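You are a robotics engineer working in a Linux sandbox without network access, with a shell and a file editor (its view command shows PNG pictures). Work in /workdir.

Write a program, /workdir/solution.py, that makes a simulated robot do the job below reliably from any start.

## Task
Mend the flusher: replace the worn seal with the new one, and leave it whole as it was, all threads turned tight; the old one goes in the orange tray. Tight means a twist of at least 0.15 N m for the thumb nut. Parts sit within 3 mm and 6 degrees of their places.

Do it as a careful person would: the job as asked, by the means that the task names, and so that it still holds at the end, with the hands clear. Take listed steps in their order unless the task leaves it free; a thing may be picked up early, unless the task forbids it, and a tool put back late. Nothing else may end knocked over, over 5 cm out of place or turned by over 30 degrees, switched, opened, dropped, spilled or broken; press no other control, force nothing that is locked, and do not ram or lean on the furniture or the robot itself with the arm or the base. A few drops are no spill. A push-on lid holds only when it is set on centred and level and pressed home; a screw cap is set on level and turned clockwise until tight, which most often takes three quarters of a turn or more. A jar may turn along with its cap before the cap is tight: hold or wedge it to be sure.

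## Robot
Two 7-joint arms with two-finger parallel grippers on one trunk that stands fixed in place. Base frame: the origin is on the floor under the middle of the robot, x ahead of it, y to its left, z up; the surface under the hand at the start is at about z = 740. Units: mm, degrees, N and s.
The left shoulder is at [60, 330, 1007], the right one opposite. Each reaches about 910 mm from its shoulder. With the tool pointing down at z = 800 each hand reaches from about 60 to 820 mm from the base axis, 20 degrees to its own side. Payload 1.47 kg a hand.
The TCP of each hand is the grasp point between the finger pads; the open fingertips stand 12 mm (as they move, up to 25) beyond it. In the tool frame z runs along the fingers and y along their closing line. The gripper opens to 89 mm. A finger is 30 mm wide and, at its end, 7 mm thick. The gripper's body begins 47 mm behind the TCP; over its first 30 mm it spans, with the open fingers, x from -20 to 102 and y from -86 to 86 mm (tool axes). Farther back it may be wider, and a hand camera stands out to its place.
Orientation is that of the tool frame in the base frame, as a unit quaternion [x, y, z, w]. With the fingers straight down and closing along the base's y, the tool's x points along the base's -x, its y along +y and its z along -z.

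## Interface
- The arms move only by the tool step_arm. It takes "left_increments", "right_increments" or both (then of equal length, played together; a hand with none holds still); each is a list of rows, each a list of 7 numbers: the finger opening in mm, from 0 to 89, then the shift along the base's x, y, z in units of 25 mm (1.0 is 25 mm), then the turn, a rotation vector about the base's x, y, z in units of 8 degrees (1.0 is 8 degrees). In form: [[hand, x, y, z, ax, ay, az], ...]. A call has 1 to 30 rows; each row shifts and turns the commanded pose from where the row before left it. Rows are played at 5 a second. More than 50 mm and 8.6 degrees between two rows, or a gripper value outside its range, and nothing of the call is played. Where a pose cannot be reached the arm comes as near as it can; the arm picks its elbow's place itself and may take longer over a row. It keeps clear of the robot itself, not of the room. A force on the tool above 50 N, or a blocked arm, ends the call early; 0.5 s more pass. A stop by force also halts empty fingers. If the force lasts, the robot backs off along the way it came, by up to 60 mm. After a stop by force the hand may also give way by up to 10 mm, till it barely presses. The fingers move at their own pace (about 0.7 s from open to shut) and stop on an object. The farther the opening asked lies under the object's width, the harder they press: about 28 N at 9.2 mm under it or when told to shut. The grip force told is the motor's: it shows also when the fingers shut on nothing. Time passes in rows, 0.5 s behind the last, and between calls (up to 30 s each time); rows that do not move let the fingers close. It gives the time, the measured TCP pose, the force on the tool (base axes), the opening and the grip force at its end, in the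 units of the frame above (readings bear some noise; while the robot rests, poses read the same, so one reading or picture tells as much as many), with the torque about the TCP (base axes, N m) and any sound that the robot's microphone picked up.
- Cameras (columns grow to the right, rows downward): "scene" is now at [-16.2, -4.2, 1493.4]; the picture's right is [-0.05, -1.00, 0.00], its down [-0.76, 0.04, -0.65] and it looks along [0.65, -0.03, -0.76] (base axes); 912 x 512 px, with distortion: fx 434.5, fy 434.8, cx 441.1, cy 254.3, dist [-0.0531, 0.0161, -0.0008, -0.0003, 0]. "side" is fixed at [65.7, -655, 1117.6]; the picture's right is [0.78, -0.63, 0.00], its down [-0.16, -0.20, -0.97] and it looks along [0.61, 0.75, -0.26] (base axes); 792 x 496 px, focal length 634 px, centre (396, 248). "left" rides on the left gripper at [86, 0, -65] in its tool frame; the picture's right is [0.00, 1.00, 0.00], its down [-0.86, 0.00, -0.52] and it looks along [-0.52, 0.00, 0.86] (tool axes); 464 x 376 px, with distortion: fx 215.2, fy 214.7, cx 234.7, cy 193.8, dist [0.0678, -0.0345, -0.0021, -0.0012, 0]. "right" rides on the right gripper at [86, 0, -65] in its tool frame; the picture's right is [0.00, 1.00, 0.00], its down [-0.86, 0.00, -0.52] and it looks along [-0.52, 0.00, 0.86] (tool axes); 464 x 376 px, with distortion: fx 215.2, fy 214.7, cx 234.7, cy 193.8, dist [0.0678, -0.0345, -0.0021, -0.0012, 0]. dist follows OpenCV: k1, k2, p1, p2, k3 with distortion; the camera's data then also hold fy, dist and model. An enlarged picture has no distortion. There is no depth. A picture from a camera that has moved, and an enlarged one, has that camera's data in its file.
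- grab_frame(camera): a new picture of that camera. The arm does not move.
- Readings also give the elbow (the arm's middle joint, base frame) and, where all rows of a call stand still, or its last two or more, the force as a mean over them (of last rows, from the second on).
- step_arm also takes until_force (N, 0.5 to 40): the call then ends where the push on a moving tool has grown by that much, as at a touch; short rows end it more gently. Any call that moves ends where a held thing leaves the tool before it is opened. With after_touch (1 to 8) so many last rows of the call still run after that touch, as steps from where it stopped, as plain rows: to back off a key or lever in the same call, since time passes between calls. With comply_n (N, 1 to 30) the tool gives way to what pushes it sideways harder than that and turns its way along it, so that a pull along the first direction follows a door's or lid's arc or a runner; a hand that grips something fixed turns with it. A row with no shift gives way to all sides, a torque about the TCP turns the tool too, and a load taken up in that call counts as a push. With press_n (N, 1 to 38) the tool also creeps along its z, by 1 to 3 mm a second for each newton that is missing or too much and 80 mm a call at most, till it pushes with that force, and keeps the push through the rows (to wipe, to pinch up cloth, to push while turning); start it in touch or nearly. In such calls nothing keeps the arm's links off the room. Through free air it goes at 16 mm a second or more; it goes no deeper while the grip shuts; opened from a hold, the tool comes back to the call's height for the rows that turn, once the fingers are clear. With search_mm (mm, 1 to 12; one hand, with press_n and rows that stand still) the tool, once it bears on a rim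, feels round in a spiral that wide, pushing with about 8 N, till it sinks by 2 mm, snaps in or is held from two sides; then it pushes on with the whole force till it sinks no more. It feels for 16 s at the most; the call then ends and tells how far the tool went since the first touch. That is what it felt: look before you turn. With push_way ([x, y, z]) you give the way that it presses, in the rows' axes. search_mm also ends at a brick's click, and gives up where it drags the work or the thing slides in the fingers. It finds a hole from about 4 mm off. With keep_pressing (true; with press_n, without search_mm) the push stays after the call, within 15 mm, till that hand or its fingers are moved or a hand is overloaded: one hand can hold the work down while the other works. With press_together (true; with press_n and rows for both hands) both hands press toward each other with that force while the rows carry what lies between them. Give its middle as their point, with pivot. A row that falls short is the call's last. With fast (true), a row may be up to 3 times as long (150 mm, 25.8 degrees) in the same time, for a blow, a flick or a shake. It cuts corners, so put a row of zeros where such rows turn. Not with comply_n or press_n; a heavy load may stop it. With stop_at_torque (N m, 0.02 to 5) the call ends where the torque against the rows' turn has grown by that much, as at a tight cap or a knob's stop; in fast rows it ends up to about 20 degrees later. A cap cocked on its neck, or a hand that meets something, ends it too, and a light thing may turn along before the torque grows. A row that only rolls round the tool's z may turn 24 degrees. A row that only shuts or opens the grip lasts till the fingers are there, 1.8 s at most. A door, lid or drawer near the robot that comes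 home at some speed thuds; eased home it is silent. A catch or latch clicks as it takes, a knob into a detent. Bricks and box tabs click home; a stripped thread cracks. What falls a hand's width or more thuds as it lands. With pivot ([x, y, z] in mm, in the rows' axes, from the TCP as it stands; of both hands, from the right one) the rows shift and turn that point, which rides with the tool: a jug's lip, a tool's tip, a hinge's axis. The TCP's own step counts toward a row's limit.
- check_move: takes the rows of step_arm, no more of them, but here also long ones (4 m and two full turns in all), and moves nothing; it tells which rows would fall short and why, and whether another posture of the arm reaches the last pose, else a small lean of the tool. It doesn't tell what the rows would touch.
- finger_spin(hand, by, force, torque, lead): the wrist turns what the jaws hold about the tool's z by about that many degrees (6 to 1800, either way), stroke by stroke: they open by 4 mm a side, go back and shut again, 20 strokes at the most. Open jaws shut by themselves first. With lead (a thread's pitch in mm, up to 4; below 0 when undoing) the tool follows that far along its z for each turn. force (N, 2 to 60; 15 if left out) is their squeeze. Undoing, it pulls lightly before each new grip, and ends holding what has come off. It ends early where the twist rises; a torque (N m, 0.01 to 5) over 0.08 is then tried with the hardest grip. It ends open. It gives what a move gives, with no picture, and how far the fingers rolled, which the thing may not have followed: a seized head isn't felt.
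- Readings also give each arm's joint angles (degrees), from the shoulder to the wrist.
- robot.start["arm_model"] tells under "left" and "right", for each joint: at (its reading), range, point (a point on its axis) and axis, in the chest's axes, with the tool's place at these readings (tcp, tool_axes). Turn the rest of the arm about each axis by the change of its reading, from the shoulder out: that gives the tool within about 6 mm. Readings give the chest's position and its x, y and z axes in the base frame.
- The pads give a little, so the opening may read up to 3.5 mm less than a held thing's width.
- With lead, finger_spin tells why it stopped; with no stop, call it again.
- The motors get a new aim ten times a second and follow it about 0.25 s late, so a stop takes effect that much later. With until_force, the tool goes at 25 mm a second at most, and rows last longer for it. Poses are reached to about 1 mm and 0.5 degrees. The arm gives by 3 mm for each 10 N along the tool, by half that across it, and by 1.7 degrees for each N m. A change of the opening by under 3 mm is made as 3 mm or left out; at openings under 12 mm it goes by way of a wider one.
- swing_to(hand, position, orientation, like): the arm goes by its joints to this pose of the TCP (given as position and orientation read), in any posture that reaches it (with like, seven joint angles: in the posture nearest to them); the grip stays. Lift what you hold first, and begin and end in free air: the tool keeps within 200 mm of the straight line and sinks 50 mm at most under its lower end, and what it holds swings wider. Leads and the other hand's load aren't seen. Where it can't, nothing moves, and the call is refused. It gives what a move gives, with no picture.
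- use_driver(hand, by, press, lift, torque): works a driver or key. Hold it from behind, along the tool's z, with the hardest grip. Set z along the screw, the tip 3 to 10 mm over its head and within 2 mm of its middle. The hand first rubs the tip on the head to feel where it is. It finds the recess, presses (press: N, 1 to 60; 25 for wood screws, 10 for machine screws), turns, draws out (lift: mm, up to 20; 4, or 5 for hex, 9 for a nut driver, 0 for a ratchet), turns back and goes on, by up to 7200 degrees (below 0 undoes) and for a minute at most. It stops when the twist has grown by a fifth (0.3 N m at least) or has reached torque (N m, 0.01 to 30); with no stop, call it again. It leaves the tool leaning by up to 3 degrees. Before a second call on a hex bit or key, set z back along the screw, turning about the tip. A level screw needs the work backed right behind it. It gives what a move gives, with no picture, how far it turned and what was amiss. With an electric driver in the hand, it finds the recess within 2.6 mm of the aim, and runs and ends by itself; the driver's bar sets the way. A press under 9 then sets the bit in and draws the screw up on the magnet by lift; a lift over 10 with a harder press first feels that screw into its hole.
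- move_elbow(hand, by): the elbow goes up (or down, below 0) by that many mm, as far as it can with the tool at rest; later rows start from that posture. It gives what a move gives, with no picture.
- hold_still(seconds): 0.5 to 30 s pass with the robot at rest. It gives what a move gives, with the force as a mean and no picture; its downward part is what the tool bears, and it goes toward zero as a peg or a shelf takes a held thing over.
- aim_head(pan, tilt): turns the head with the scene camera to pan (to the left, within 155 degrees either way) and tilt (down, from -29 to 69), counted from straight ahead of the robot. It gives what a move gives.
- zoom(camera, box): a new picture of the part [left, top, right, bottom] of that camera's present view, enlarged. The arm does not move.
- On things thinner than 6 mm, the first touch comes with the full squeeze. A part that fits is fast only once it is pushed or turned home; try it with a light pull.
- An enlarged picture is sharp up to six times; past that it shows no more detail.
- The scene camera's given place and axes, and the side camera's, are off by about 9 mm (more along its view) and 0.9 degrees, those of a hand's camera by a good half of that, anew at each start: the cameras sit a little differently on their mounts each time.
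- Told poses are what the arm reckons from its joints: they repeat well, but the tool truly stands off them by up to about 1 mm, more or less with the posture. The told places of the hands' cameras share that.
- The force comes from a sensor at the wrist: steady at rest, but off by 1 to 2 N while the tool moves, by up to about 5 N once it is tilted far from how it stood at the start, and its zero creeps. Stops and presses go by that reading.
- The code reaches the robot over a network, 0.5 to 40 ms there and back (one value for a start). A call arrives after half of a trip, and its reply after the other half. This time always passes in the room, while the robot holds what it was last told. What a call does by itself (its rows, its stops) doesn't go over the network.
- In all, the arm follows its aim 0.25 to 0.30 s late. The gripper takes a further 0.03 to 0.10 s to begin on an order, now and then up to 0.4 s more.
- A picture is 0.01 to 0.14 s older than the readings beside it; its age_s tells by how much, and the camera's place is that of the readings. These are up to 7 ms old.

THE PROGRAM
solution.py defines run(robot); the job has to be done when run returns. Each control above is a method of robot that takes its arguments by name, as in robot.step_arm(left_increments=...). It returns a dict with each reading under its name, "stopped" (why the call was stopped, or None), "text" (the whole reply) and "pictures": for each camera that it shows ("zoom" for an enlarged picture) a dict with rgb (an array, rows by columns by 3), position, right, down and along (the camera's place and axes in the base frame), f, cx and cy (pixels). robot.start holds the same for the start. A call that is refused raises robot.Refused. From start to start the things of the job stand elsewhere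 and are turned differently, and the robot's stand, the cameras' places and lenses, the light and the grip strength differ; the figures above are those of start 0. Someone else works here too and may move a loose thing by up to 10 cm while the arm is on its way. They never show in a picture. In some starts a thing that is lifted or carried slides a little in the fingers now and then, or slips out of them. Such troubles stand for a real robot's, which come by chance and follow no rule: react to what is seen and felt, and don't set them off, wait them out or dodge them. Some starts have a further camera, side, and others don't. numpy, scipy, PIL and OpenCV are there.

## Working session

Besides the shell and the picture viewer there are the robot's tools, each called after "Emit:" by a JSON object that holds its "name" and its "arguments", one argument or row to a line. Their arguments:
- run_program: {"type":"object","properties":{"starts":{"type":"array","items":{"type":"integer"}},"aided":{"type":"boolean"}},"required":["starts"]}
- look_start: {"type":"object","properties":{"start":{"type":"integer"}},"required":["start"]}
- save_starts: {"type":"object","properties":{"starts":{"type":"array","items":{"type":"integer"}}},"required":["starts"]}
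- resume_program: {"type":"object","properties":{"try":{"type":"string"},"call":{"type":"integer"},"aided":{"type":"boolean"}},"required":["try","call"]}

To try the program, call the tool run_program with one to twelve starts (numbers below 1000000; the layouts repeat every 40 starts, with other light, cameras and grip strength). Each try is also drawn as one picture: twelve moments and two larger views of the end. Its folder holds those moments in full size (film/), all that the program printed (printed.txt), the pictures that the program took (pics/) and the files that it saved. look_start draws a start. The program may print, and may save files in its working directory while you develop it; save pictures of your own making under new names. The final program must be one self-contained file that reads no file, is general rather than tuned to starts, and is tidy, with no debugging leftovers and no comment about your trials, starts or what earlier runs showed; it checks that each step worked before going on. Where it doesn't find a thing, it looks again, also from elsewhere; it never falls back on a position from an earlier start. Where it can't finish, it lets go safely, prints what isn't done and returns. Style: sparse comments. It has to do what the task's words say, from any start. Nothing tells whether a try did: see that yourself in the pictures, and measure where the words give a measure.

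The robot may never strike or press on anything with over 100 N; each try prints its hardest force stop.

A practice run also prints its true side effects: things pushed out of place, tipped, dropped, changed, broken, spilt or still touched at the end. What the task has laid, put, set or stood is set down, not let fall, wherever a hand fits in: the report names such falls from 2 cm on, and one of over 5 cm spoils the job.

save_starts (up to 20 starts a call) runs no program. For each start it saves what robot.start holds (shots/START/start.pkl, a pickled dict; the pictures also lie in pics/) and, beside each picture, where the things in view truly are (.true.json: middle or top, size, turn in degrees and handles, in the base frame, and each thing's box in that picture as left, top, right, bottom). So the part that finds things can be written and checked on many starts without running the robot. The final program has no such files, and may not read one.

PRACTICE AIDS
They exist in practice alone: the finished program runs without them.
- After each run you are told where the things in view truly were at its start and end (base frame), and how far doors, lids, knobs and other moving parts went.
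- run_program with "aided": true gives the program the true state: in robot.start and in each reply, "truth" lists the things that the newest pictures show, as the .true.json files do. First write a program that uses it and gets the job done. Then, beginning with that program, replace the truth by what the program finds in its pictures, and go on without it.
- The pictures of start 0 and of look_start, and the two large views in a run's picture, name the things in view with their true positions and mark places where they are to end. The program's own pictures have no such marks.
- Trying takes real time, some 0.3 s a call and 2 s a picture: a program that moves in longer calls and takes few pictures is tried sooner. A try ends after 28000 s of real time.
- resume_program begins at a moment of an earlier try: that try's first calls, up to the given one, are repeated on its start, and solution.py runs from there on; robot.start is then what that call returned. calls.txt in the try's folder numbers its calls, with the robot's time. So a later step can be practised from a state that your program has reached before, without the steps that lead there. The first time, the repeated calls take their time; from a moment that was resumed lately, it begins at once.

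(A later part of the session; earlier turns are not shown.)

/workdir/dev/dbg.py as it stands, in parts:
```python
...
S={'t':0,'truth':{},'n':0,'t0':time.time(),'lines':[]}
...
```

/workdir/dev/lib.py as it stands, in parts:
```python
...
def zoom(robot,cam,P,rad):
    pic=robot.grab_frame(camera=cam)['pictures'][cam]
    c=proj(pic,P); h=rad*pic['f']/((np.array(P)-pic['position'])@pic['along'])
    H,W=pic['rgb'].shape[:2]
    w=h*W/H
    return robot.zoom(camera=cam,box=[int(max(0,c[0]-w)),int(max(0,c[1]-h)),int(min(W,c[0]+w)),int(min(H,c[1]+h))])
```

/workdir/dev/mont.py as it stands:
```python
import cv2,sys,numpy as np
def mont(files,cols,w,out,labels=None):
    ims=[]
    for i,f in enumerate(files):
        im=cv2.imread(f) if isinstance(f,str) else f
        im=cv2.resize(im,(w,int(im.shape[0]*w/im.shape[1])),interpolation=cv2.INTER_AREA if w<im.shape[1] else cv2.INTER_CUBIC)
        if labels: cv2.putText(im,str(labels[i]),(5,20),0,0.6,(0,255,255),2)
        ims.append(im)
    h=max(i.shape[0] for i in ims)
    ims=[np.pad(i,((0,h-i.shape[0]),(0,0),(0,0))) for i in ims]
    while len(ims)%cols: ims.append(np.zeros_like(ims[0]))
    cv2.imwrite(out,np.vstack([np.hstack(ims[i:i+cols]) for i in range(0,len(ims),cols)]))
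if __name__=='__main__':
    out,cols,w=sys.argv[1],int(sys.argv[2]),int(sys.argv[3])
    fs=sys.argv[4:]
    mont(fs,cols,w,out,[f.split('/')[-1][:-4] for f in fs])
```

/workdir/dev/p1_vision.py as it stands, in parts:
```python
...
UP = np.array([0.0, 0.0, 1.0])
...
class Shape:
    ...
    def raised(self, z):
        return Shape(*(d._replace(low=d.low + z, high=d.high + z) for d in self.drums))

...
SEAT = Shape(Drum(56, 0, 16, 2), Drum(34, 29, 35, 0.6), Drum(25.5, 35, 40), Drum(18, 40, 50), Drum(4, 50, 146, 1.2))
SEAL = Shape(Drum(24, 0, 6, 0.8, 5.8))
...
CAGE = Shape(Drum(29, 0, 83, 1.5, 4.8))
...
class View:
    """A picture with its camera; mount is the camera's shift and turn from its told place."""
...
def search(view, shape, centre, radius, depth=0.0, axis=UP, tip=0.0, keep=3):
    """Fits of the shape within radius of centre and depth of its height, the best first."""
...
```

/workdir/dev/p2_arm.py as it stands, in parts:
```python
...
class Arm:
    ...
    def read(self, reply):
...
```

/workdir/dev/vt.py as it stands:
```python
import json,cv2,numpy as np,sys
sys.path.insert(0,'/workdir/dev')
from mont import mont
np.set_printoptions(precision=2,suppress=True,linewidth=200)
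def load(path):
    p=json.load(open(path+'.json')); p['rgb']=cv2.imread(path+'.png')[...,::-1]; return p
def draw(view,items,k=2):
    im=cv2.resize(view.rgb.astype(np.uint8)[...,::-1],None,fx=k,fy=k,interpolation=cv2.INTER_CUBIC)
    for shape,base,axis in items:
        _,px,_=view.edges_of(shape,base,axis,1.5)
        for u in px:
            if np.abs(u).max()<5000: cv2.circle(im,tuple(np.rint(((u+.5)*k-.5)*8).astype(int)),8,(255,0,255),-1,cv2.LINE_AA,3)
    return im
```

Emit:
{"name": "run_program", "arguments": {
  "starts": [1,2,3,4,5,6,7,8,9,10,11,12],
  "aided": true
}}

```text
start 1: the program ran to its end; ended at 358 s after 114 calls; force stops 0; side effects: fv seal is still touched; picture: runs/011_start1/film.png
truly, at the start (base frame, mm): valve seat middle [580.0, 204.0, 813.0], turned -86.0 degrees; new seal middle [621.0, 349.0, 757.0], turned -99.0 degrees; valve cage middle [580.0, 204.0, 816.0], turned -86.0 degrees; thumb nut middle [580.0, 204.0, 864.0], turned -86.0 degrees; rod cap middle [580.0, 204.0, 884.0], turned -86.0 degrees; orange tray top [597.0, -309.0, 744.0], turned -98.0 degrees
truly, at the end (base frame, mm): valve seat middle [580.0, 205.0, 813.0], turned -86.0 degrees; new seal middle [545.0, 213.0, 900.0], turned -116.0 degrees; lift tube middle [430.0, 370.0, 767.0], turned -65.0 degrees; float middle [431.0, 169.0, 754.0], turned -96.0 degrees; valve cage middle [591.0, 50.0, 781.0], turned -101.0 degrees; thumb nut middle [488.0, 90.0, 746.0], turned -101.0 degrees; rod cap middle [451.0, 270.0, 749.0], turned -82.0 degrees; worn seal middle [591.0, -308.0, 747.0], turned -122.0 degrees; orange tray top [597.0, -309.0, 744.0], turned -98.0 degrees; spares tray middle [621.0, 348.0, 749.0], turned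 -99.0 degrees; flusher leaflet middle [886.0, 6.0, 873.0], turned -88.0 degrees
truly, parts that move: green mailer left front ear turns from 90 (shut) to 0 (open) degrees: -0 at the start, -0 to -0 on the way, -0 at the end
Not done: the flusher isn't where it was

start 2: the program ran to its end; ended at 361 s after 116 calls; force stops 0; side effects: fv seal is still touched; picture: runs/011_start2/film.png
truly, at the start (base frame, mm): valve seat middle [513.0, 275.0, 813.0], turned -137.0 degrees; new seal middle [640.0, 441.0, 757.0], turned -93.0 degrees; valve cage middle [513.0, 275.0, 816.0], turned -137.0 degrees; thumb nut middle [513.0, 275.0, 864.0], turned -137.0 degrees; rod cap middle [513.0, 275.0, 884.0], turned -137.0 degrees; worn seal middle [513.0, 275.0, 793.0], turned -137.0 degrees; orange tray top [627.0, -190.0, 744.0], turned -98.0 degrees
truly, at the end (base frame, mm): valve seat middle [513.0, 276.0, 813.0], turned -137.0 degrees; new seal middle [476.0, 281.0, 899.0], turned -112.0 degrees; lift tube middle [430.0, 169.0, 767.0], turned -154.0 degrees; float middle [389.0, 350.0, 754.0], turned -127.0 degrees; valve cage middle [610.0, 170.0, 781.0], turned -147.0 degrees; thumb nut middle [511.0, 130.0, 746.0], turned -167.0 degrees; rod cap middle [370.0, 249.0, 749.0], turned -145.0 degrees; worn seal middle [627.0, -190.0, 747.0], turned -174.0 degrees; orange tray top [627.0, -190.0, 744.0], turned -98.0 degrees; spares tray middle [640.0, 441.0, 749.0], turned -93.0 degrees; flusher leaflet middle [875.0, 166.0, 873.0], turned -89.0 degrees
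Not done: the flusher isn't where it was

start 3: the program ran to its end; ended at 572 s after 254 calls; force stops 0; side effects: none; picture: runs/011_start3/film.png
truly, at the start (base frame, mm): valve seat middle [493.0, -13.0, 813.0], turned -128.0 degrees; new seal middle [712.0, 362.0, 757.0], turned -103.0 degrees; valve cage middle [493.0, -13.0, 816.0], turned -128.0 degrees; thumb nut middle [493.0, -13.0, 864.0], turned -128.0 degrees; rod cap middle [493.0, -13.0, 884.0], turned -128.0 degrees; worn seal middle [493.0, -13.0, 793.0], turned -128.0 degrees; orange tray top [718.0, -264.0, 744.0], turned -111.0 degrees
truly, at the end (base frame, mm): valve seat middle [493.0, -14.0, 813.0], turned -128.0 degrees; new seal middle [493.0, -14.0, 793.0], turned -145.0 degrees; valve cage middle [493.0, -14.0, 816.0], turned -132.0 degrees; thumb nut middle [493.0, -14.0, 871.0], turned 65.0 degrees; rod cap middle [493.0, -14.0, 886.0], turned -109.0 degrees; worn seal middle [717.0, -266.0, 747.0], turned -149.0 degrees; orange tray top [719.0, -264.0, 744.0], turned -111.0 degrees

start 4: the program ran to its end; ended at 356 s after 116 calls; force stops 0; side effects: fv seal is still touched; picture: runs/011_start4/film.png
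truly, at the start (base frame, mm): valve seat middle [499.0, 89.0, 813.0], turned -127.0 degrees; new seal middle [592.0, 313.0, 757.0], turned -89.0 degrees; valve cage middle [499.0, 89.0, 816.0], turned -127.0 degrees; thumb nut middle [499.0, 89.0, 864.0], turned -127.0 degrees; rod cap middle [499.0, 89.0, 884.0], turned -127.0 degrees; worn seal middle [499.0, 89.0, 793.0], turned -127.0 degrees; orange tray top [609.0, -265.0, 744.0], turned -92.0 degrees; scrap tray middle [609.0, -265.0, 752.0], turned -92.0 degrees; spares tray middle [592.0, 313.0, 749.0], turned -89.0 degrees
truly, at the end (base frame, mm): valve seat middle [499.0, 89.0, 813.0], turned -127.0 degrees; new seal middle [467.0, 107.0, 899.0], turned -115.0 degrees; lift tube middle [530.0, -30.0, 767.0], turned -136.0 degrees; float middle [429.0, 210.0, 754.0], turned -116.0 degrees; valve cage middle [369.0, 31.0, 781.0], turned -142.0 degrees; thumb nut middle [371.0, 151.0, 746.0], turned -158.0 degrees; rod cap middle [450.0, -50.0, 749.0], turned -143.0 degrees; worn seal middle [609.0, -264.0, 747.0], turned -148.0 degrees; orange tray top [609.0, -266.0, 744.0], turned -92.0 degrees; spares tray middle [592.0, 313.0, 749.0], turned -89.0 degrees; scrap tray middle [609.0, -266.0, 752.0], turned -92.0 degrees; flusher leaflet middle [899.0, 32.0, 873.0], turned -96.0 degrees
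Not done: the flusher isn't where it was

start 5: the program ran to its end; ended at 534 s after 229 calls; force stops 0; side effects: none; picture: runs/011_start5/film.png
truly, at the start (base frame, mm): valve seat middle [492.0, 195.0, 813.0], turned -118.0 degrees; new seal middle [669.0, 329.0, 757.0], turned -113.0 degrees; valve cage middle [492.0, 195.0, 816.0], turned -118.0 degrees; thumb nut middle [492.0, 195.0, 864.0], turned -118.0 degrees; rod cap middle [492.0, 195.0, 884.0], turned -118.0 degrees; worn seal middle [492.0, 195.0, 793.0], turned -118.0 degrees; orange tray top [667.0, -206.0, 744.0], turned -116.0 degrees; scrap tray middle [667.0, -206.0, 752.0], turned -116.0 degrees
truly, at the end (base frame, mm): valve seat middle [492.0, 195.0, 813.0], turned -117.0 degrees; new seal middle [492.0, 195.0, 793.0], turned -129.0 degrees; valve cage middle [493.0, 195.0, 816.0], turned -118.0 degrees; thumb nut middle [492.0, 195.0, 871.0], turned 84.0 degrees; rod cap middle [492.0, 195.0, 886.0], turned -123.0 degrees; worn seal middle [658.0, -208.0, 747.0], turned -144.0 degrees; orange tray top [667.0, -206.0, 744.0], turned -116.0 degrees

start 6: the program ran to its end; ended at 333 s after 97 calls; force stops 0; side effects: fv worn is still touched; picture: runs/011_start6/film.png
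truly, at the start (base frame, mm): valve seat middle [547.0, 66.0, 813.0], turned -111.0 degrees; new seal middle [738.0, 477.0, 757.0], turned -103.0 degrees; valve cage middle [547.0, 66.0, 816.0], turned -111.0 degrees; thumb nut middle [547.0, 66.0, 864.0], turned -111.0 degrees; rod cap middle [547.0, 66.0, 884.0], turned -111.0 degrees; worn seal middle [547.0, 66.0, 793.0], turned -111.0 degrees; orange tray top [771.0, -133.0, 744.0], turned -103.0 degrees
truly, at the end (base frame, mm): valve seat middle [547.0, 67.0, 813.0], turned -111.0 degrees; new seal middle [738.0, 477.0, 757.0], turned -103.0 degrees; lift tube middle [431.0, 129.0, 767.0], turned -111.0 degrees; float middle [571.0, 209.0, 754.0], turned -93.0 degrees; valve cage middle [431.0, 9.0, 781.0], turned -124.0 degrees; thumb nut middle [490.0, -69.0, 746.0], turned -116.0 degrees; rod cap middle [472.0, 190.0, 749.0], turned -101.0 degrees; worn seal middle [770.0, -130.0, 793.0], turned -95.0 degrees; orange tray top [771.0, -133.0, 744.0], turned -103.0 degrees; scrap tray middle [771.0, -133.0, 752.0], turned -103.0 degrees; flusher leaflet middle [1006.0, 181.0, 873.0], turned -88.0 degrees
truly, parts that move: green mailer front wall turns from 90 (shut) to 0 (open) degrees: 0 at the start, 0 to 0 on the way, 0 at the end
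Not done: the left arm didn't get where it was sent (fell short)

start 7: the program ran to its end; ended at 249 s after 38 calls; force stops 0; side effects: fv nut is still touched; picture: runs/011_start7/film.png
truly, at the start (base frame, mm): valve seat middle [692.0, 178.0, 813.0], turned -116.0 degrees; new seal middle [653.0, 378.0, 757.0], turned -91.0 degrees; valve cage middle [692.0, 178.0, 816.0], turned -116.0 degrees; thumb nut middle [692.0, 178.0, 864.0], turned -116.0 degrees; rod cap middle [692.0, 178.0, 884.0], turned -116.0 degrees; worn seal middle [692.0, 178.0, 793.0], turned -116.0 degrees; orange tray top [610.0, -221.0, 744.0], turned -117.0 degrees
truly, at the end (base frame, mm): valve seat middle [692.0, 178.0, 813.0], turned -116.0 degrees; new seal middle [653.0, 378.0, 757.0], turned -91.0 degrees; valve cage middle [692.0, 177.0, 816.0], turned -116.0 degrees; thumb nut middle [672.0, 157.0, 899.0], turned 83.0 degrees; rod cap middle [550.0, 209.0, 749.0], turned -97.0 degrees; worn seal middle [692.0, 178.0, 793.0], turned -116.0 degrees; orange tray top [610.0, -221.0, 744.0], turned -117.0 degrees; flusher leaflet middle [889.0, 69.0, 873.0], turned -92.0 degrees; spares tray middle [653.0, 378.0, 749.0], turned -91.0 degrees; scrap tray middle [610.0, -221.0, 752.0], turned -117.0 degrees
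Not done: the left arm didn't get where it was sent (fell short)

start 8: the program ran to its end; ended at 355 s after 115 calls; force stops 0; side effects: fv seal is still touched; picture: runs/011_start8/film.png
truly, at the start (base frame, mm): valve seat middle [718.0, 232.0, 813.0], turned -94.0 degrees; new seal middle [652.0, 396.0, 757.0], turned -68.0 degrees; valve cage middle [718.0, 232.0, 816.0], turned -94.0 degrees; thumb nut middle [718.0, 232.0, 864.0], turned -94.0 degrees; rod cap middle [718.0, 232.0, 884.0], turned -94.0 degrees; worn seal middle [718.0, 232.0, 793.0], turned -94.0 degrees; orange tray top [652.0, -124.0, 744.0], turned -111.0 degrees; scrap tray middle [652.0, -124.0, 752.0], turned -111.0 degrees
truly, at the end (base frame, mm): valve seat middle [718.0, 232.0, 813.0], turned -94.0 degrees; new seal middle [682.0, 238.0, 899.0], turned -82.0 degrees; lift tube middle [649.0, 130.0, 767.0], turned -84.0 degrees; float middle [490.0, 150.0, 754.0], turned -89.0 degrees; valve cage middle [589.0, 70.0, 781.0], turned -112.0 degrees; thumb nut middle [530.0, 249.0, 746.0], turned -88.0 degrees; rod cap middle [590.0, 170.0, 749.0], turned -103.0 degrees; worn seal middle [658.0, -142.0, 747.0], turned -124.0 degrees; orange tray top [652.0, -124.0, 744.0], turned -111.0 degrees; spares tray middle [652.0, 395.0, 749.0], turned -68.0 degrees; flusher leaflet middle [921.0, 166.0, 873.0], turned -90.0 degrees; scrap tray middle [652.0, -124.0, 752.0], turned -111.0 degrees
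Not done: the flusher isn't where it was

start 9: the program ran to its end; ended at 670 s after 237 calls; force stops 0; side effects: none; picture: runs/011_start9/film.png
truly, at the start (base frame, mm): valve seat middle [568.0, 302.0, 813.0], turned -140.0 degrees; new seal middle [637.0, 471.0, 757.0], turned -97.0 degrees; valve cage middle [568.0, 302.0, 816.0], turned -140.0 degrees; thumb nut middle [568.0, 302.0, 864.0], turned -140.0 degrees; rod cap middle [568.0, 302.0, 884.0], turned -140.0 degrees; worn seal middle [568.0, 302.0, 793.0], turned -140.0 degrees; orange tray top [596.0, -110.0, 744.0], turned -62.0 degrees; scrap tray middle [596.0, -110.0, 752.0], turned -62.0 degrees; spares tray middle [637.0, 471.0, 749.0], turned -97.0 degrees
truly, at the end (base frame, mm): valve seat middle [568.0, 302.0, 813.0], turned -144.0 degrees; valve cage middle [568.0, 302.0, 816.0], turned -144.0 degrees; thumb nut middle [568.0, 302.0, 864.0], turned -168.0 degrees; rod cap middle [568.0, 302.0, 884.0], turned -141.0 degrees; worn seal middle [606.0, -108.0, 747.0], turned -178.0 degrees; orange tray top [596.0, -109.0, 744.0], turned -62.0 degrees

start 10: the program ran to its end; ended at 243 s after 40 calls; force stops 0; side effects: fv nut is still touched; picture: runs/011_start10/film.png
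truly, at the start (base frame, mm): valve seat middle [699.0, -96.0, 813.0], turned 108.0 degrees; new seal middle [742.0, -518.0, 757.0], turned 88.0 degrees; valve cage middle [699.0, -96.0, 816.0], turned 108.0 degrees; thumb nut middle [699.0, -96.0, 864.0], turned 108.0 degrees; rod cap middle [699.0, -96.0, 884.0], turned 108.0 degrees; worn seal middle [699.0, -96.0, 793.0], turned 108.0 degrees; orange tray top [686.0, 122.0, 744.0], turned 100.0 degrees; flusher leaflet middle [443.0, -158.0, 873.0], turned 93.0 degrees; scrap tray middle [686.0, 122.0, 752.0], turned 100.0 degrees
truly, at the end (base frame, mm): valve seat middle [699.0, -96.0, 813.0], turned 108.0 degrees; new seal middle [742.0, -518.0, 757.0], turned 88.0 degrees; valve cage middle [699.0, -96.0, 816.0], turned 108.0 degrees; thumb nut middle [691.0, -133.0, 899.0], turned -60.0 degrees; rod cap middle [651.0, -231.0, 749.0], turned 98.0 degrees; worn seal middle [699.0, -96.0, 793.0], turned 108.0 degrees; orange tray top [686.0, 122.0, 744.0], turned 100.0 degrees; flusher leaflet middle [449.0, -75.0, 873.0], turned 90.0 degrees; scrap tray middle [686.0, 122.0, 752.0], turned 100.0 degrees; gift tray middle [505.0, -80.0, 556.0], turned 90.0 degrees; spares tray middle [742.0, -518.0, 749.0], turned 88.0 degrees
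Not done: the right arm didn't get where it was sent (fell short)

start 11: the program ran to its end; ended at 683 s after 232 calls; force stops 0; side effects: none; picture: runs/011_start11/film.png
truly, at the start (base frame, mm): valve seat middle [534.0, 312.0, 813.0], turned -97.0 degrees; new seal middle [634.0, 465.0, 757.0], turned -115.0 degrees; valve cage middle [534.0, 312.0, 816.0], turned -97.0 degrees; thumb nut middle [534.0, 312.0, 864.0], turned -97.0 degrees; rod cap middle [534.0, 312.0, 884.0], turned -97.0 degrees; worn seal middle [534.0, 312.0, 793.0], turned -97.0 degrees; orange tray top [653.0, -104.0, 744.0], turned -116.0 degrees; scrap tray middle [653.0, -104.0, 752.0], turned -116.0 degrees; spares tray middle [634.0, 465.0, 749.0], turned -115.0 degrees
truly, at the end (base frame, mm): valve seat middle [533.0, 313.0, 813.0], turned -99.0 degrees; new seal middle [533.0, 313.0, 793.0], turned -131.0 degrees; valve cage middle [533.0, 312.0, 816.0], turned -96.0 degrees; thumb nut middle [533.0, 313.0, 864.0], turned -126.0 degrees; rod cap middle [533.0, 313.0, 884.0], turned -101.0 degrees; worn seal middle [659.0, -114.0, 747.0], turned -131.0 degrees; orange tray top [654.0, -105.0, 744.0], turned -116.0 degrees

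start 12: the program ran to its end; ended at 222 s after 40 calls; force stops 0; side effects: fv nut is still touched; picture: runs/011_start12/film.png
truly, at the start (base frame, mm): valve seat middle [625.0, 112.0, 813.0], turned -137.0 degrees; new seal middle [682.0, 299.0, 757.0], turned -102.0 degrees; lift tube middle [625.0, 112.0, 823.0], turned -137.0 degrees; valve cage middle [625.0, 112.0, 816.0], turned -137.0 degrees; thumb nut middle [625.0, 112.0, 864.0], turned -137.0 degrees; rod cap middle [625.0, 112.0, 884.0], turned -137.0 degrees; worn seal middle [625.0, 112.0, 793.0], turned -137.0 degrees; orange tray top [650.0, -279.0, 744.0], turned -110.0 degrees; scrap tray middle [650.0, -279.0, 752.0], turned -110.0 degrees
truly, at the end (base frame, mm): valve seat middle [625.0, 112.0, 813.0], turned -137.0 degrees; new seal middle [682.0, 299.0, 757.0], turned -102.0 degrees; lift tube middle [625.0, 112.0, 823.0], turned -137.0 degrees; valve cage middle [626.0, 112.0, 816.0], turned -137.0 degrees; thumb nut middle [600.0, 102.0, 897.0], turned -97.0 degrees; rod cap middle [491.0, 169.0, 749.0], turned -116.0 degrees; worn seal middle [625.0, 112.0, 793.0], turned -137.0 degrees; orange tray top [650.0, -279.0, 744.0], turned -110.0 degrees; spares tray middle [682.0, 299.0, 749.0], turned -102.0 degrees; flusher leaflet middle [898.0, 12.0, 873.0], turned -84.0 degrees; scrap tray middle [650.0, -279.0, 752.0], turned -110.0 degrees
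Not done: the left arm didn't get where it was sent (fell short)
```

```bash
cd /workdir/runs; for s in 3 9 11; do echo "== $s"; grep -E " on |finger_spin|press|level (thumb|rod)|hold new" 011_start$s/log.txt | cut -c1-250; done; for s in 1 2 4 8; do echo "== $s"; tail -3 011_start$s/log.txt | cut -c1-200; done;  for s in 6 7 10 12; do echo "== $s"; tail -4 011_start$s/trace.txt | cut -c1-230; done; grep -h mount 011*/log.txt
```

```text
== 3
[15 30s]   level rod cap -0.37 0.66
[29 46s]   level thumb nut 0.01 0.51
[32 114s]       # finger_spin {'hand': 'left', 'by': -1200, 'lead': -1.25} | None ['fingers rolled: -870.0', 'strokes: 6'] [493.5, -13.4, 888.8] 45.0 [ 35.  20.   3. 104.  -1.  56. 151.]
[33 190s]       # finger_spin {'hand': 'left', 'by': -1200, 'lead': -1.25} | None ['fingers rolled: -910.0', 'strokes: 6'] [493.6, -13.3, 892.1] 45.0 [ 42.  20.  -4. 104.   2.  56. 160.]
[34 234s]       # finger_spin {'hand': 'left', 'by': -1200, 'lead': -1.25} | it has come off its thread and is still held ['fingers rolled: -540.0', 'strokes: 4'] [492.7, -12.6, 898.9] 30.1 [ 42.  19.  -4. 104.   2.  57. 159.]
[134 396s]   hold new seal 0.32 [-1.9  0.3  2.4] [-1.7  0.5 -1.1] true err [-0.9  1.2 -4. ] tilt 2
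[138 403s]    on new seal 53 5 72.2 122.2 [ 0.3  1.1 -1. ] [-0.  -0.1  0. ] stopped in row 5 (
[202 493s]    on valve cage 61 5 32.1 67.1 [-0.9  0.8  0.2] [-0.  -0.1  0. ] stopped in row 7 (
[203 494s]    on valve cage 61 8 32.3 67.3 [-1.   1.   0.2] [-0.  -0.1  0. ] stopped in row 6 (
[204 496s]    on valve cage 61 11 32.3 67.3 [-1.   0.8  0.3] [-0.  -0.1  0. ] stopped in row 6 (
[221 514s]    on thumb nut 139 5 18.4 144.4 [-0.8  0.9  0.3] [-0.1 -0.1  0. ] stopped in row 8 (
[222 516s]    on thumb nut 139 8 18.3 144.3 [-1.   0.8  0.3] [-0.1 -0.1  0. ] stopped in row 5 (
[224 519s]    on thumb nut 129 5 11.8 137.8 [ 0.7  0.  -2.8] [-0.1 -0.2  0. ] stopped in row 2 (
[225 520s]    on thumb nut 129 8 11.9 137.9 [-0.9  1.1  0.2] [-0.1 -0.1  0. ] stopped in row 2 (
[226 521s]    on thumb nut 129 11 11.6 137.6 [-0.2  0.6 -0.2] [-0.1 -0.1  0. ] stopped in row 2 (
[227 541s]       # finger_spin {'hand': 'left', 'by': 1200, 'lead': 1.25, 'torque': 0.25} | the grip shut on nothing ['fingers rolled: 160.0', 'strokes: 2'] [493.2, -13.4, 902.8] 8.1 [ 44.  19.  -6. 104.   3.  57.  18.]
[231 544s]   level thumb nut -2.74 0.24
[246 558s]    on rod cap 139 5 7.9 143.9 [-1.   1.1  0.3] [-0.1 -0.1  0. ] stopped in row 2 (
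[247 559s]    on rod cap 139 8 7.7 143.7 [-1.2  1.3  0.5] [-0.1 -0.1  0. ] stopped in row 1 (
[249 562s]    on rod cap 134 5 1.3 137.3 [-1.1  0.8  0.6] [-0.1 -0.1  0. ] stopped in row 5 (
[250 564s]    press 137.2 [-8.2  6.7 17.3] 
[253 568s]   level rod cap 1.21 0.67
== 9
[17 30s]   level rod cap -0.67 0.63
[31 47s]   level thumb nut -0.02 0.52
[34 115s]       # finger_spin {'hand': 'left', 'by': -1200, 'lead': -1.25} | None ['fingers rolled: -870.0', 'strokes: 6'] [568.6, 302.9, 888.9] 44.0 [  8.  12.  -5. 116.   1.  52. 150.]
[35 188s]       # finger_spin {'hand': 'left', 'by': -1200, 'lead': -1.25} | None ['fingers rolled: -910.0', 'strokes: 6'] [567.6, 303.1, 892.4] 44.0 [ 15.  12. -12. 115.   2.  53. 159.]
[36 232s]       # finger_spin {'hand': 'left', 'by': -1200, 'lead': -1.25} | it has come off its thread and is still held ['fingers rolled: -540.0', 'strokes: 4'] [567.7, 303.3, 898.5] 28.4 [ 16.  12. -13. 114.   3.  55. 158.]
[118 358s]   hold new seal 0.35 [-0.8 -0.   1.8] [-2.1  0.7 -1.4] true err [-0.8  0.2 -1.8] tilt 1
[122 367s]    on new seal 53 5 33.6 83.6 [-1.4  0.8  1.5] [-0.1  0.  -0.1] stopped in row 14 
[124 370s]    on new seal 48 5 0.7 50.7 [-0.5  0.7  1.3] [-0.1  0.  -0.1] stopped in row 4 (
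[190 462s]    on valve cage 33 5 -0.2 34.8 [-0.3  0.3  0.4] [-0.  -0.1 -0. ] stopped in row 5 (
[209 484s]    on thumb nut 124 5 0.4 126.4 [-0.1 -0.1  0.3] [ 0.  -0.1 -0. ] stopped in row 5 (
[210 547s]       # finger_spin {'hand': 'left', 'by': 1200, 'lead': 1.25, 'torque': 0.25} | None ['fingers rolled: 1100.0', 'strokes: 7'] [568.0, 302.9, 890.1] 44.0 [ -61.   32.   73.  114.  -36.   61. -175.]
[211 607s]       # finger_spin {'hand': 'left', 'by': 1200, 'lead': 1.25, 'torque': 0.25} | None ['fingers rolled: 890.0', 'strokes: 6'] [568.5, 303.1, 886.2] 44.0 [ -30.   15.   35.  115.  -10.   53. -175.]
[212 640s]       # finger_spin {'hand': 'left', 'by': 1200, 'lead': 1.25, 'torque': 0.25} | the twist at the wrist rose to the torque asked for ['fingers rolled: 186.0', 'strokes: 4'] [568.1, 303.2, 884.6] 43.6 [ -2.  13.   5. 116.  -1.  52.  43.]
[215 644s]   level thumb nut -0.26 0.47
[229 657s]    on rod cap 139 5 8.2 144.2 [0.2 0.7 0.5] [-0.   0.1  0. ] stopped in row 2 (
[231 660s]    on rod cap 134 5 1.5 137.5 [0.3 0.3 0.8] [-0.   0.1 -0. ] stopped in row 5 (
[233 663s]    press 135.9 [-7.   0.8 16. ] 
[236 667s]   level rod cap -0.31 0.62
== 11
[17 32s]   level rod cap -0.45 0.64
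[31 49s]   level thumb nut -0.19 0.54
[34 119s]       # finger_spin {'hand': 'left', 'by': -1200, 'lead': -1.25} | None ['fingers rolled: -870.0', 'strokes: 6'] [533.9, 312.8, 888.1] 44.9 [  2.   6.   0. 123.   1.  51. 149.]
[35 181s]       # finger_spin {'hand': 'left', 'by': -1200, 'lead': -1.25} | None ['fingers rolled: -720.0', 'strokes: 5'] [534.0, 312.4, 890.3] 45.2 [  6.   6.  -4. 123.   1.  51. 149.]
[36 241s]       # finger_spin {'hand': 'left', 'by': -1200, 'lead': -1.25} | it has come off its thread and is still held ['fingers rolled: -720.0', 'strokes: 5'] [534.3, 311.8, 897.0] 28.3 [  8.   6.  -6. 122.   1.  52. 149.]
[118 373s]   hold new seal 0.57 [-2.1 -0.7  2.4] [-1.1  1.4 -0.7] true err [-0.4  0.5 -3.4] tilt 2
[123 383s]    on new seal 48 5 0.3 50.3 [-0.3  0.  -0.4] [-0.  -0.1  0. ] stopped in row 5 (
[184 470s]    on valve cage 61 5 31.3 66.3 [ 0.5 -0.6 -1. ] [0.  0.1 0. ] stopped in row 8 (
[185 472s]    on valve cage 61 8 31.4 66.4 [-0.1 -0.8 -0.5] [0.  0.1 0. ] stopped in row 5 (
[186 474s]    on valve cage 61 11 31.2 66.2 [-0.9 -2.3  0. ] [0.1 0.1 0. ] stopped in row 5 (
[205 495s]    on thumb nut 124 5 -0.0 126.0 [ 1.6 -1.5 -1. ] [0.  0.1 0. ] stopped in row 5 (
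[206 559s]       # finger_spin {'hand': 'left', 'by': 1200, 'lead': 1.25, 'torque': 0.25} | None ['fingers rolled: 1100.0', 'strokes: 7'] [534.1, 312.5, 889.6] 43.9 [ -72.   28.   81.  122.  -34.   58. -175.]
[207 621s]       # finger_spin {'hand': 'left', 'by': 1200, 'lead': 1.25, 'torque': 0.25} | None ['fingers rolled: 890.0', 'strokes: 6'] [533.5, 312.8, 886.3] 43.9 [ -25.    7.   28.  124.   -5.   50. -174.]
[208 654s]       # finger_spin {'hand': 'left', 'by': 1200, 'lead': 1.25, 'torque': 0.25} | the twist at the wrist rose to the torque asked for ['fingers rolled: 185.0', 'strokes: 4'] [533.8, 312.3, 886.1] 43.9 [-10.   6.  13. 124.  -2.  49. -14.]
[211 657s]   level thumb nut -0.19 0.55
[226 673s]    on rod cap 134 5 2.0 138.0 [ 0.1  0.  -0.2] [-0.  0.  0.] stopped in row 5 (
[228 677s]    press 134.8 [-5.6 -1.4 15.2] 
[231 680s]   level rod cap -0.26 0.66
== 1
[109 353s]   grip new seal 43.6 [ 0.7 -1.   0.7]
[113 358s]   flusher [0.28, 0.18, 0.09] err [ 0.9 -0.3]
[114 358s]   flusher [0.35, 0.28, 0.27] err [ 0.6 -0.8]
== 2
[111 356s]   grip new seal 43.3 [-0.5 -0.4 -0.8]
[115 361s]   flusher [0.28, 0.25, 0.21] err [0.6 0.4]
[116 361s]   flusher [0.35, 0.3, 0.28] err [0.7 0.3]
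== 4
[111 350s]   grip new seal 44.8 [-0.2  0.4  0.3]
[115 356s]   flusher [0.26, 0.22, 0.2] err [0.6 0.3]
[116 356s]   flusher [0.34, 0.27, 0.27] err [0.5 0.3]
== 8
[111 352s]   grip new seal 43.7 [-0.1  0.1 -0.2]
[114 355s]   flusher [0.24, 0.24, 0.21] err [1.  1.2]
[115 355s]   flusher [0.34, 0.31, 0.28] err [0.9 0.3]
== 6
92 328.6 step_arm left n21 g37 d[  0.   0. 104.] p[541.7, 69.1, 917.1] F[0.4, 0.4, 0.0] T[-0.02, 0.05, -0.05] w44.8 j[ 12.   4.  16. 137.  -5.   5.   4.] None []
94 329.9 step_arm left n3 g37 d[ 53.5 -44.8   0. ] p[595.0, 24.1, 916.9] F[0.7, 0.6, -0.1] T[-0.06, 0.11, -0.08] w44.8 j[ 22.  15.   7. 122. -22.  10.  24.] None []
95 332.4 step_arm left n9 g37 d[ 160.8 -134.2  -81.8] p[755.6, -109.8, 834.6] F[0.3, 0.2, 0.0] T[0.0, 0.04, -0.04] w44.8 j[ 35.  65.  -1.  50. -20.  35.  36.] None []
97 333.4 step_arm left n1 g37 d[ 11.8 -22.7 -29.9] p[764.7, -128.7, 811.5] F[0.1, -0.2, 0.0] T[0.03, 0.03, -0.01] w44.8 j[ 36.  82.  -2.  24. -16.  44.  32.] None ['left hand out of reach, approached as far as the arm can: row 1 (
== 7
34 243.5 finger_spin left n1 g0 d[0 0 0] p[691.5, 177.4, 898.9] F[-0.3, -0.2, 0.2] T[0.01, -0.05, -0.01] w28.3 j[ 30.  42. -24.  72.  16.  70. 162.] it has come off its thread and is still held ['fingers rolled: -540.0', 'strokes:
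35 244.2 step_arm left n1 g18 d[0. 0. 0.] p[691.5, 177.4, 898.7] F[-0.2, -0.2, -0.1] T[0.01, -0.03, -0.02] w28.3 j[ 30.  42. -24.  72.  16.  70. 162.] None []
36 245.8 step_arm left n5 g18 d[ 0.   0.  22.6] p[691.0, 177.2, 921.4] F[-0.1, -0.2, -0.1] T[0.03, -0.02, -0.01] w28.3 j[ 30.  41. -25.  69.  16.  73. 162.] None []
38 248.6 step_arm left n6 g18 d[-25.4 -26.8   0. ] p[671.6, 156.9, 921.0] F[-0.2, -0.3, 0.1] T[0.05, -0.03, -0.01] w28.3 j[  56.   81. -105.   70.   86.  107.  175.] None ['left hand out of reach, approached as far as the arm can:
== 10
36 238.6 finger_spin right n1 g0 d[0 0 0] p[698.6, -96.6, 899.4] F[0.2, 0.1, 0.2] T[-0.03, 0.04, -0.01] w29.6 j[   3.   52.   32.   57.  -24.   76. -161.] it has come off its thread and is still held ['fingers rolled: -540.0', 'st
37 239.3 step_arm right n1 g18 d[0. 0. 0.] p[698.5, -96.6, 899.2] F[0.0, 0.1, 0.0] T[-0.02, 0.0, -0.01] w29.6 j[   3.   52.   32.   57.  -24.   76. -161.] None []
38 240.8 step_arm right n5 g18 d[ 0.   0.  22.1] p[698.7, -96.3, 921.5] F[0.1, -0.2, 0.1] T[0.01, 0.03, -0.01] w29.6 j[   4.   51.   32.   54.  -24.   80. -162.] None []
40 242.8 step_arm right n6 g18 d[-12.1 -53.4   0. ] p[691.3, -133.1, 921.5] F[-0.3, 0.2, -0.2] T[-0.04, -0.05, -0.01] w29.6 j[ -16.   81.  104.   59.  -88.  106. -175.] None ['right hand out of reach, approached as far as the arm 
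== 12
36 217.7 finger_spin left n1 g0 d[0 0 0] p[625.5, 111.6, 901.1] F[0.1, 0.2, -0.4] T[-0.02, 0.01, -0.02] w28.3 j[ 38.  31. -21.  88.  12.  63. 173.] it has come off its thread and is still held ['fingers rolled: -380.0', 'strokes: 
37 218.4 step_arm left n1 g18 d[0. 0. 0.] p[625.5, 111.6, 900.9] F[0.3, 0.1, 0.0] T[0.0, 0.04, -0.02] w28.3 j[ 38.  31. -21.  88.  12.  63. 173.] None []
38 219.9 step_arm left n5 g18 d[ 0.   0.  20.4] p[625.0, 111.4, 921.2] F[0.4, 0.1, -0.1] T[0.0, 0.06, -0.02] w28.3 j[ 38.  30. -22.  86.  11.  66. 174.] None []
40 222.4 step_arm left n11 g18 d[-67.8 -30.8   0. ] p[600.1, 101.7, 920.6] F[0.4, 0.1, -0.1] T[0.0, 0.07, -0.01] w28.3 j[  72.   86. -110.   87.   87.  110.  175.] None ['left hand out of reach, approached as far as the arm can: r
[13 27s] mount [-2.6 -7.8  2.5 -0.  -0.  -0.4] 0.55 err [-0.1 -0. ]
[15 29s] mount [ 0.7 -4.7  1.   0.1 -0.2  0.3] 0.56 err [-0.1  0.1]
[15 29s] mount [ 4.9  4.5 -1.7  0.1  0.2  0. ] 0.57 err [0.2 0.7]
[15 28s] mount [-3.4  0.7  6.   0.2  0.   0.1] 0.56 err [-0.1 -0.1]
[14 28s] mount [-2.2  1.9 13.7  0.1 -0.2 -0.1] 0.54 err [0.6 1. ]
[13 28s] mount [-1.6 -0.2  8.7 -0.4 -0.5 -0.5] 0.54 err [-0.2 -0.5]
[109 359s] mount [  1.8  -2.7 -10.5  -0.6   0.3  -0.5] 0.54 err [ 0.6 -1.3]
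[15 30s] mount [-2.1 -7.8 -0.  -0.4 -0.5  0.1] 0.54 err [ 0.5 -0.3]
[14 27s] mount [-0.8  2.   0.1  0.4 -0.3 -0. ] 0.54 err [ 0.6 -0.3]
[14 27s] mount [ 1.4 -4.3 -7.5 -0.2  0.2  0. ] 0.56 err [-0.9  0.6]
[13 28s] mount [-3.1  2.8 -0.9 -0.2  0.3  0.1] 0.5 err [ 0.7 -1.1]
[15 27s] mount [-1.7  3.8  0.9 -0.   0.1 -0.4] 0.57 err [0.8 0.2]
[15 28s] mount [ 3.6 -0.5 -6.5  0.1 -0.   0. ] 0.53 err [-0.6  0.8]
```

```bash
cd /workdir/dev; python3 - <<'EOF'
s=open('dbg.py').read()
s+='''
def keep(kind,view,**k):
    import pickle
    S['k']=S.get('k',0)+1
    d=dict(kind=kind,n=S['n'],rgb=view.rgb.astype(np.uint8),eye=view.eye,axes=view.axes,f=view.f,c=view.c,dist=view.dist,fingers=view.fingers,load=view.load and ([tuple(d) for d in view.load[0].drums],*view.load[1:]),**k)
    with open('views.pkl','ab') as f: pickle.dump(d,f)
'''
open('dbg.py','w').write(s)
EOF
cat > t5.py <<'EOF'
from vt import *
from p1_vision import *
import glob,re
ims=[]
for s,names in ((9,None),(1,None)):
    d=f'../runs/011_start{s}/'
    log=open(d+'log.txt').read()
    m=np.array(re.search(r'mount \[(.*?)\]',log).group(1).split(),float)
    fs=sorted(glob.glob(d+'pics/*zoom.png')); print([f[-12:-9] for f in fs])
v=View(load('../runs/008_start0/pics/110_zoom')); X=np.array([621,203,740.])
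f=search(v,SEAT+SEAL.raised(50),X,20,15)[0]; print(f.base-X,f.score)
im=draw(v,[(SEAT+SEAL.raised(50),f.base,UP)],k=3); ims.append(im[300:,500:1800])
m=np.array([-3.5,0.3,10.7,-0.3,0.2,-0.3])
for n,sh in (('103',SEAT+SEAL.raised(50)),('149',SEAT+SEAL.raised(50)),('228',SEAT+CAGE.raised(35))):
    v=View(load(f'../runs/010_start0/pics/{n}_zoom'),m); f=search(v,sh,X,5)[0]; print(f.base-X,f.score); ims.append(draw(v,[(sh,f.base,UP)],k=3))
mont(ims,2,1000,'v.png')
EOF
python3 t5.py
```

```text
['010', '013', '015', '018', '020', '026', '037', '049', '059', '065', '074', '080', '090', '095', '105', '111', '123', '124', '126', '133', '134', '135', '145', '148', '156', '157', '165', '167', '175', '176', '187', '188', '191', '198', '199', '215', '218', '225', '226', '241', '244', '251', '252', '262']
['009', '012', '014', '017', '019', '025', '036', '048', '058', '064', '073', '079', '089', '094', '103', '109', '121', '122', '124', '132', '133']
[-2.83  0.93  1.38] 0.443080003078516
[-0.95  0.52  0.  ] 0.5010902602120711
[-0.61 -0.06  0.  ] 0.3862178104862391
[-0.51 -0.07  0.  ] 0.4555463532529582
```

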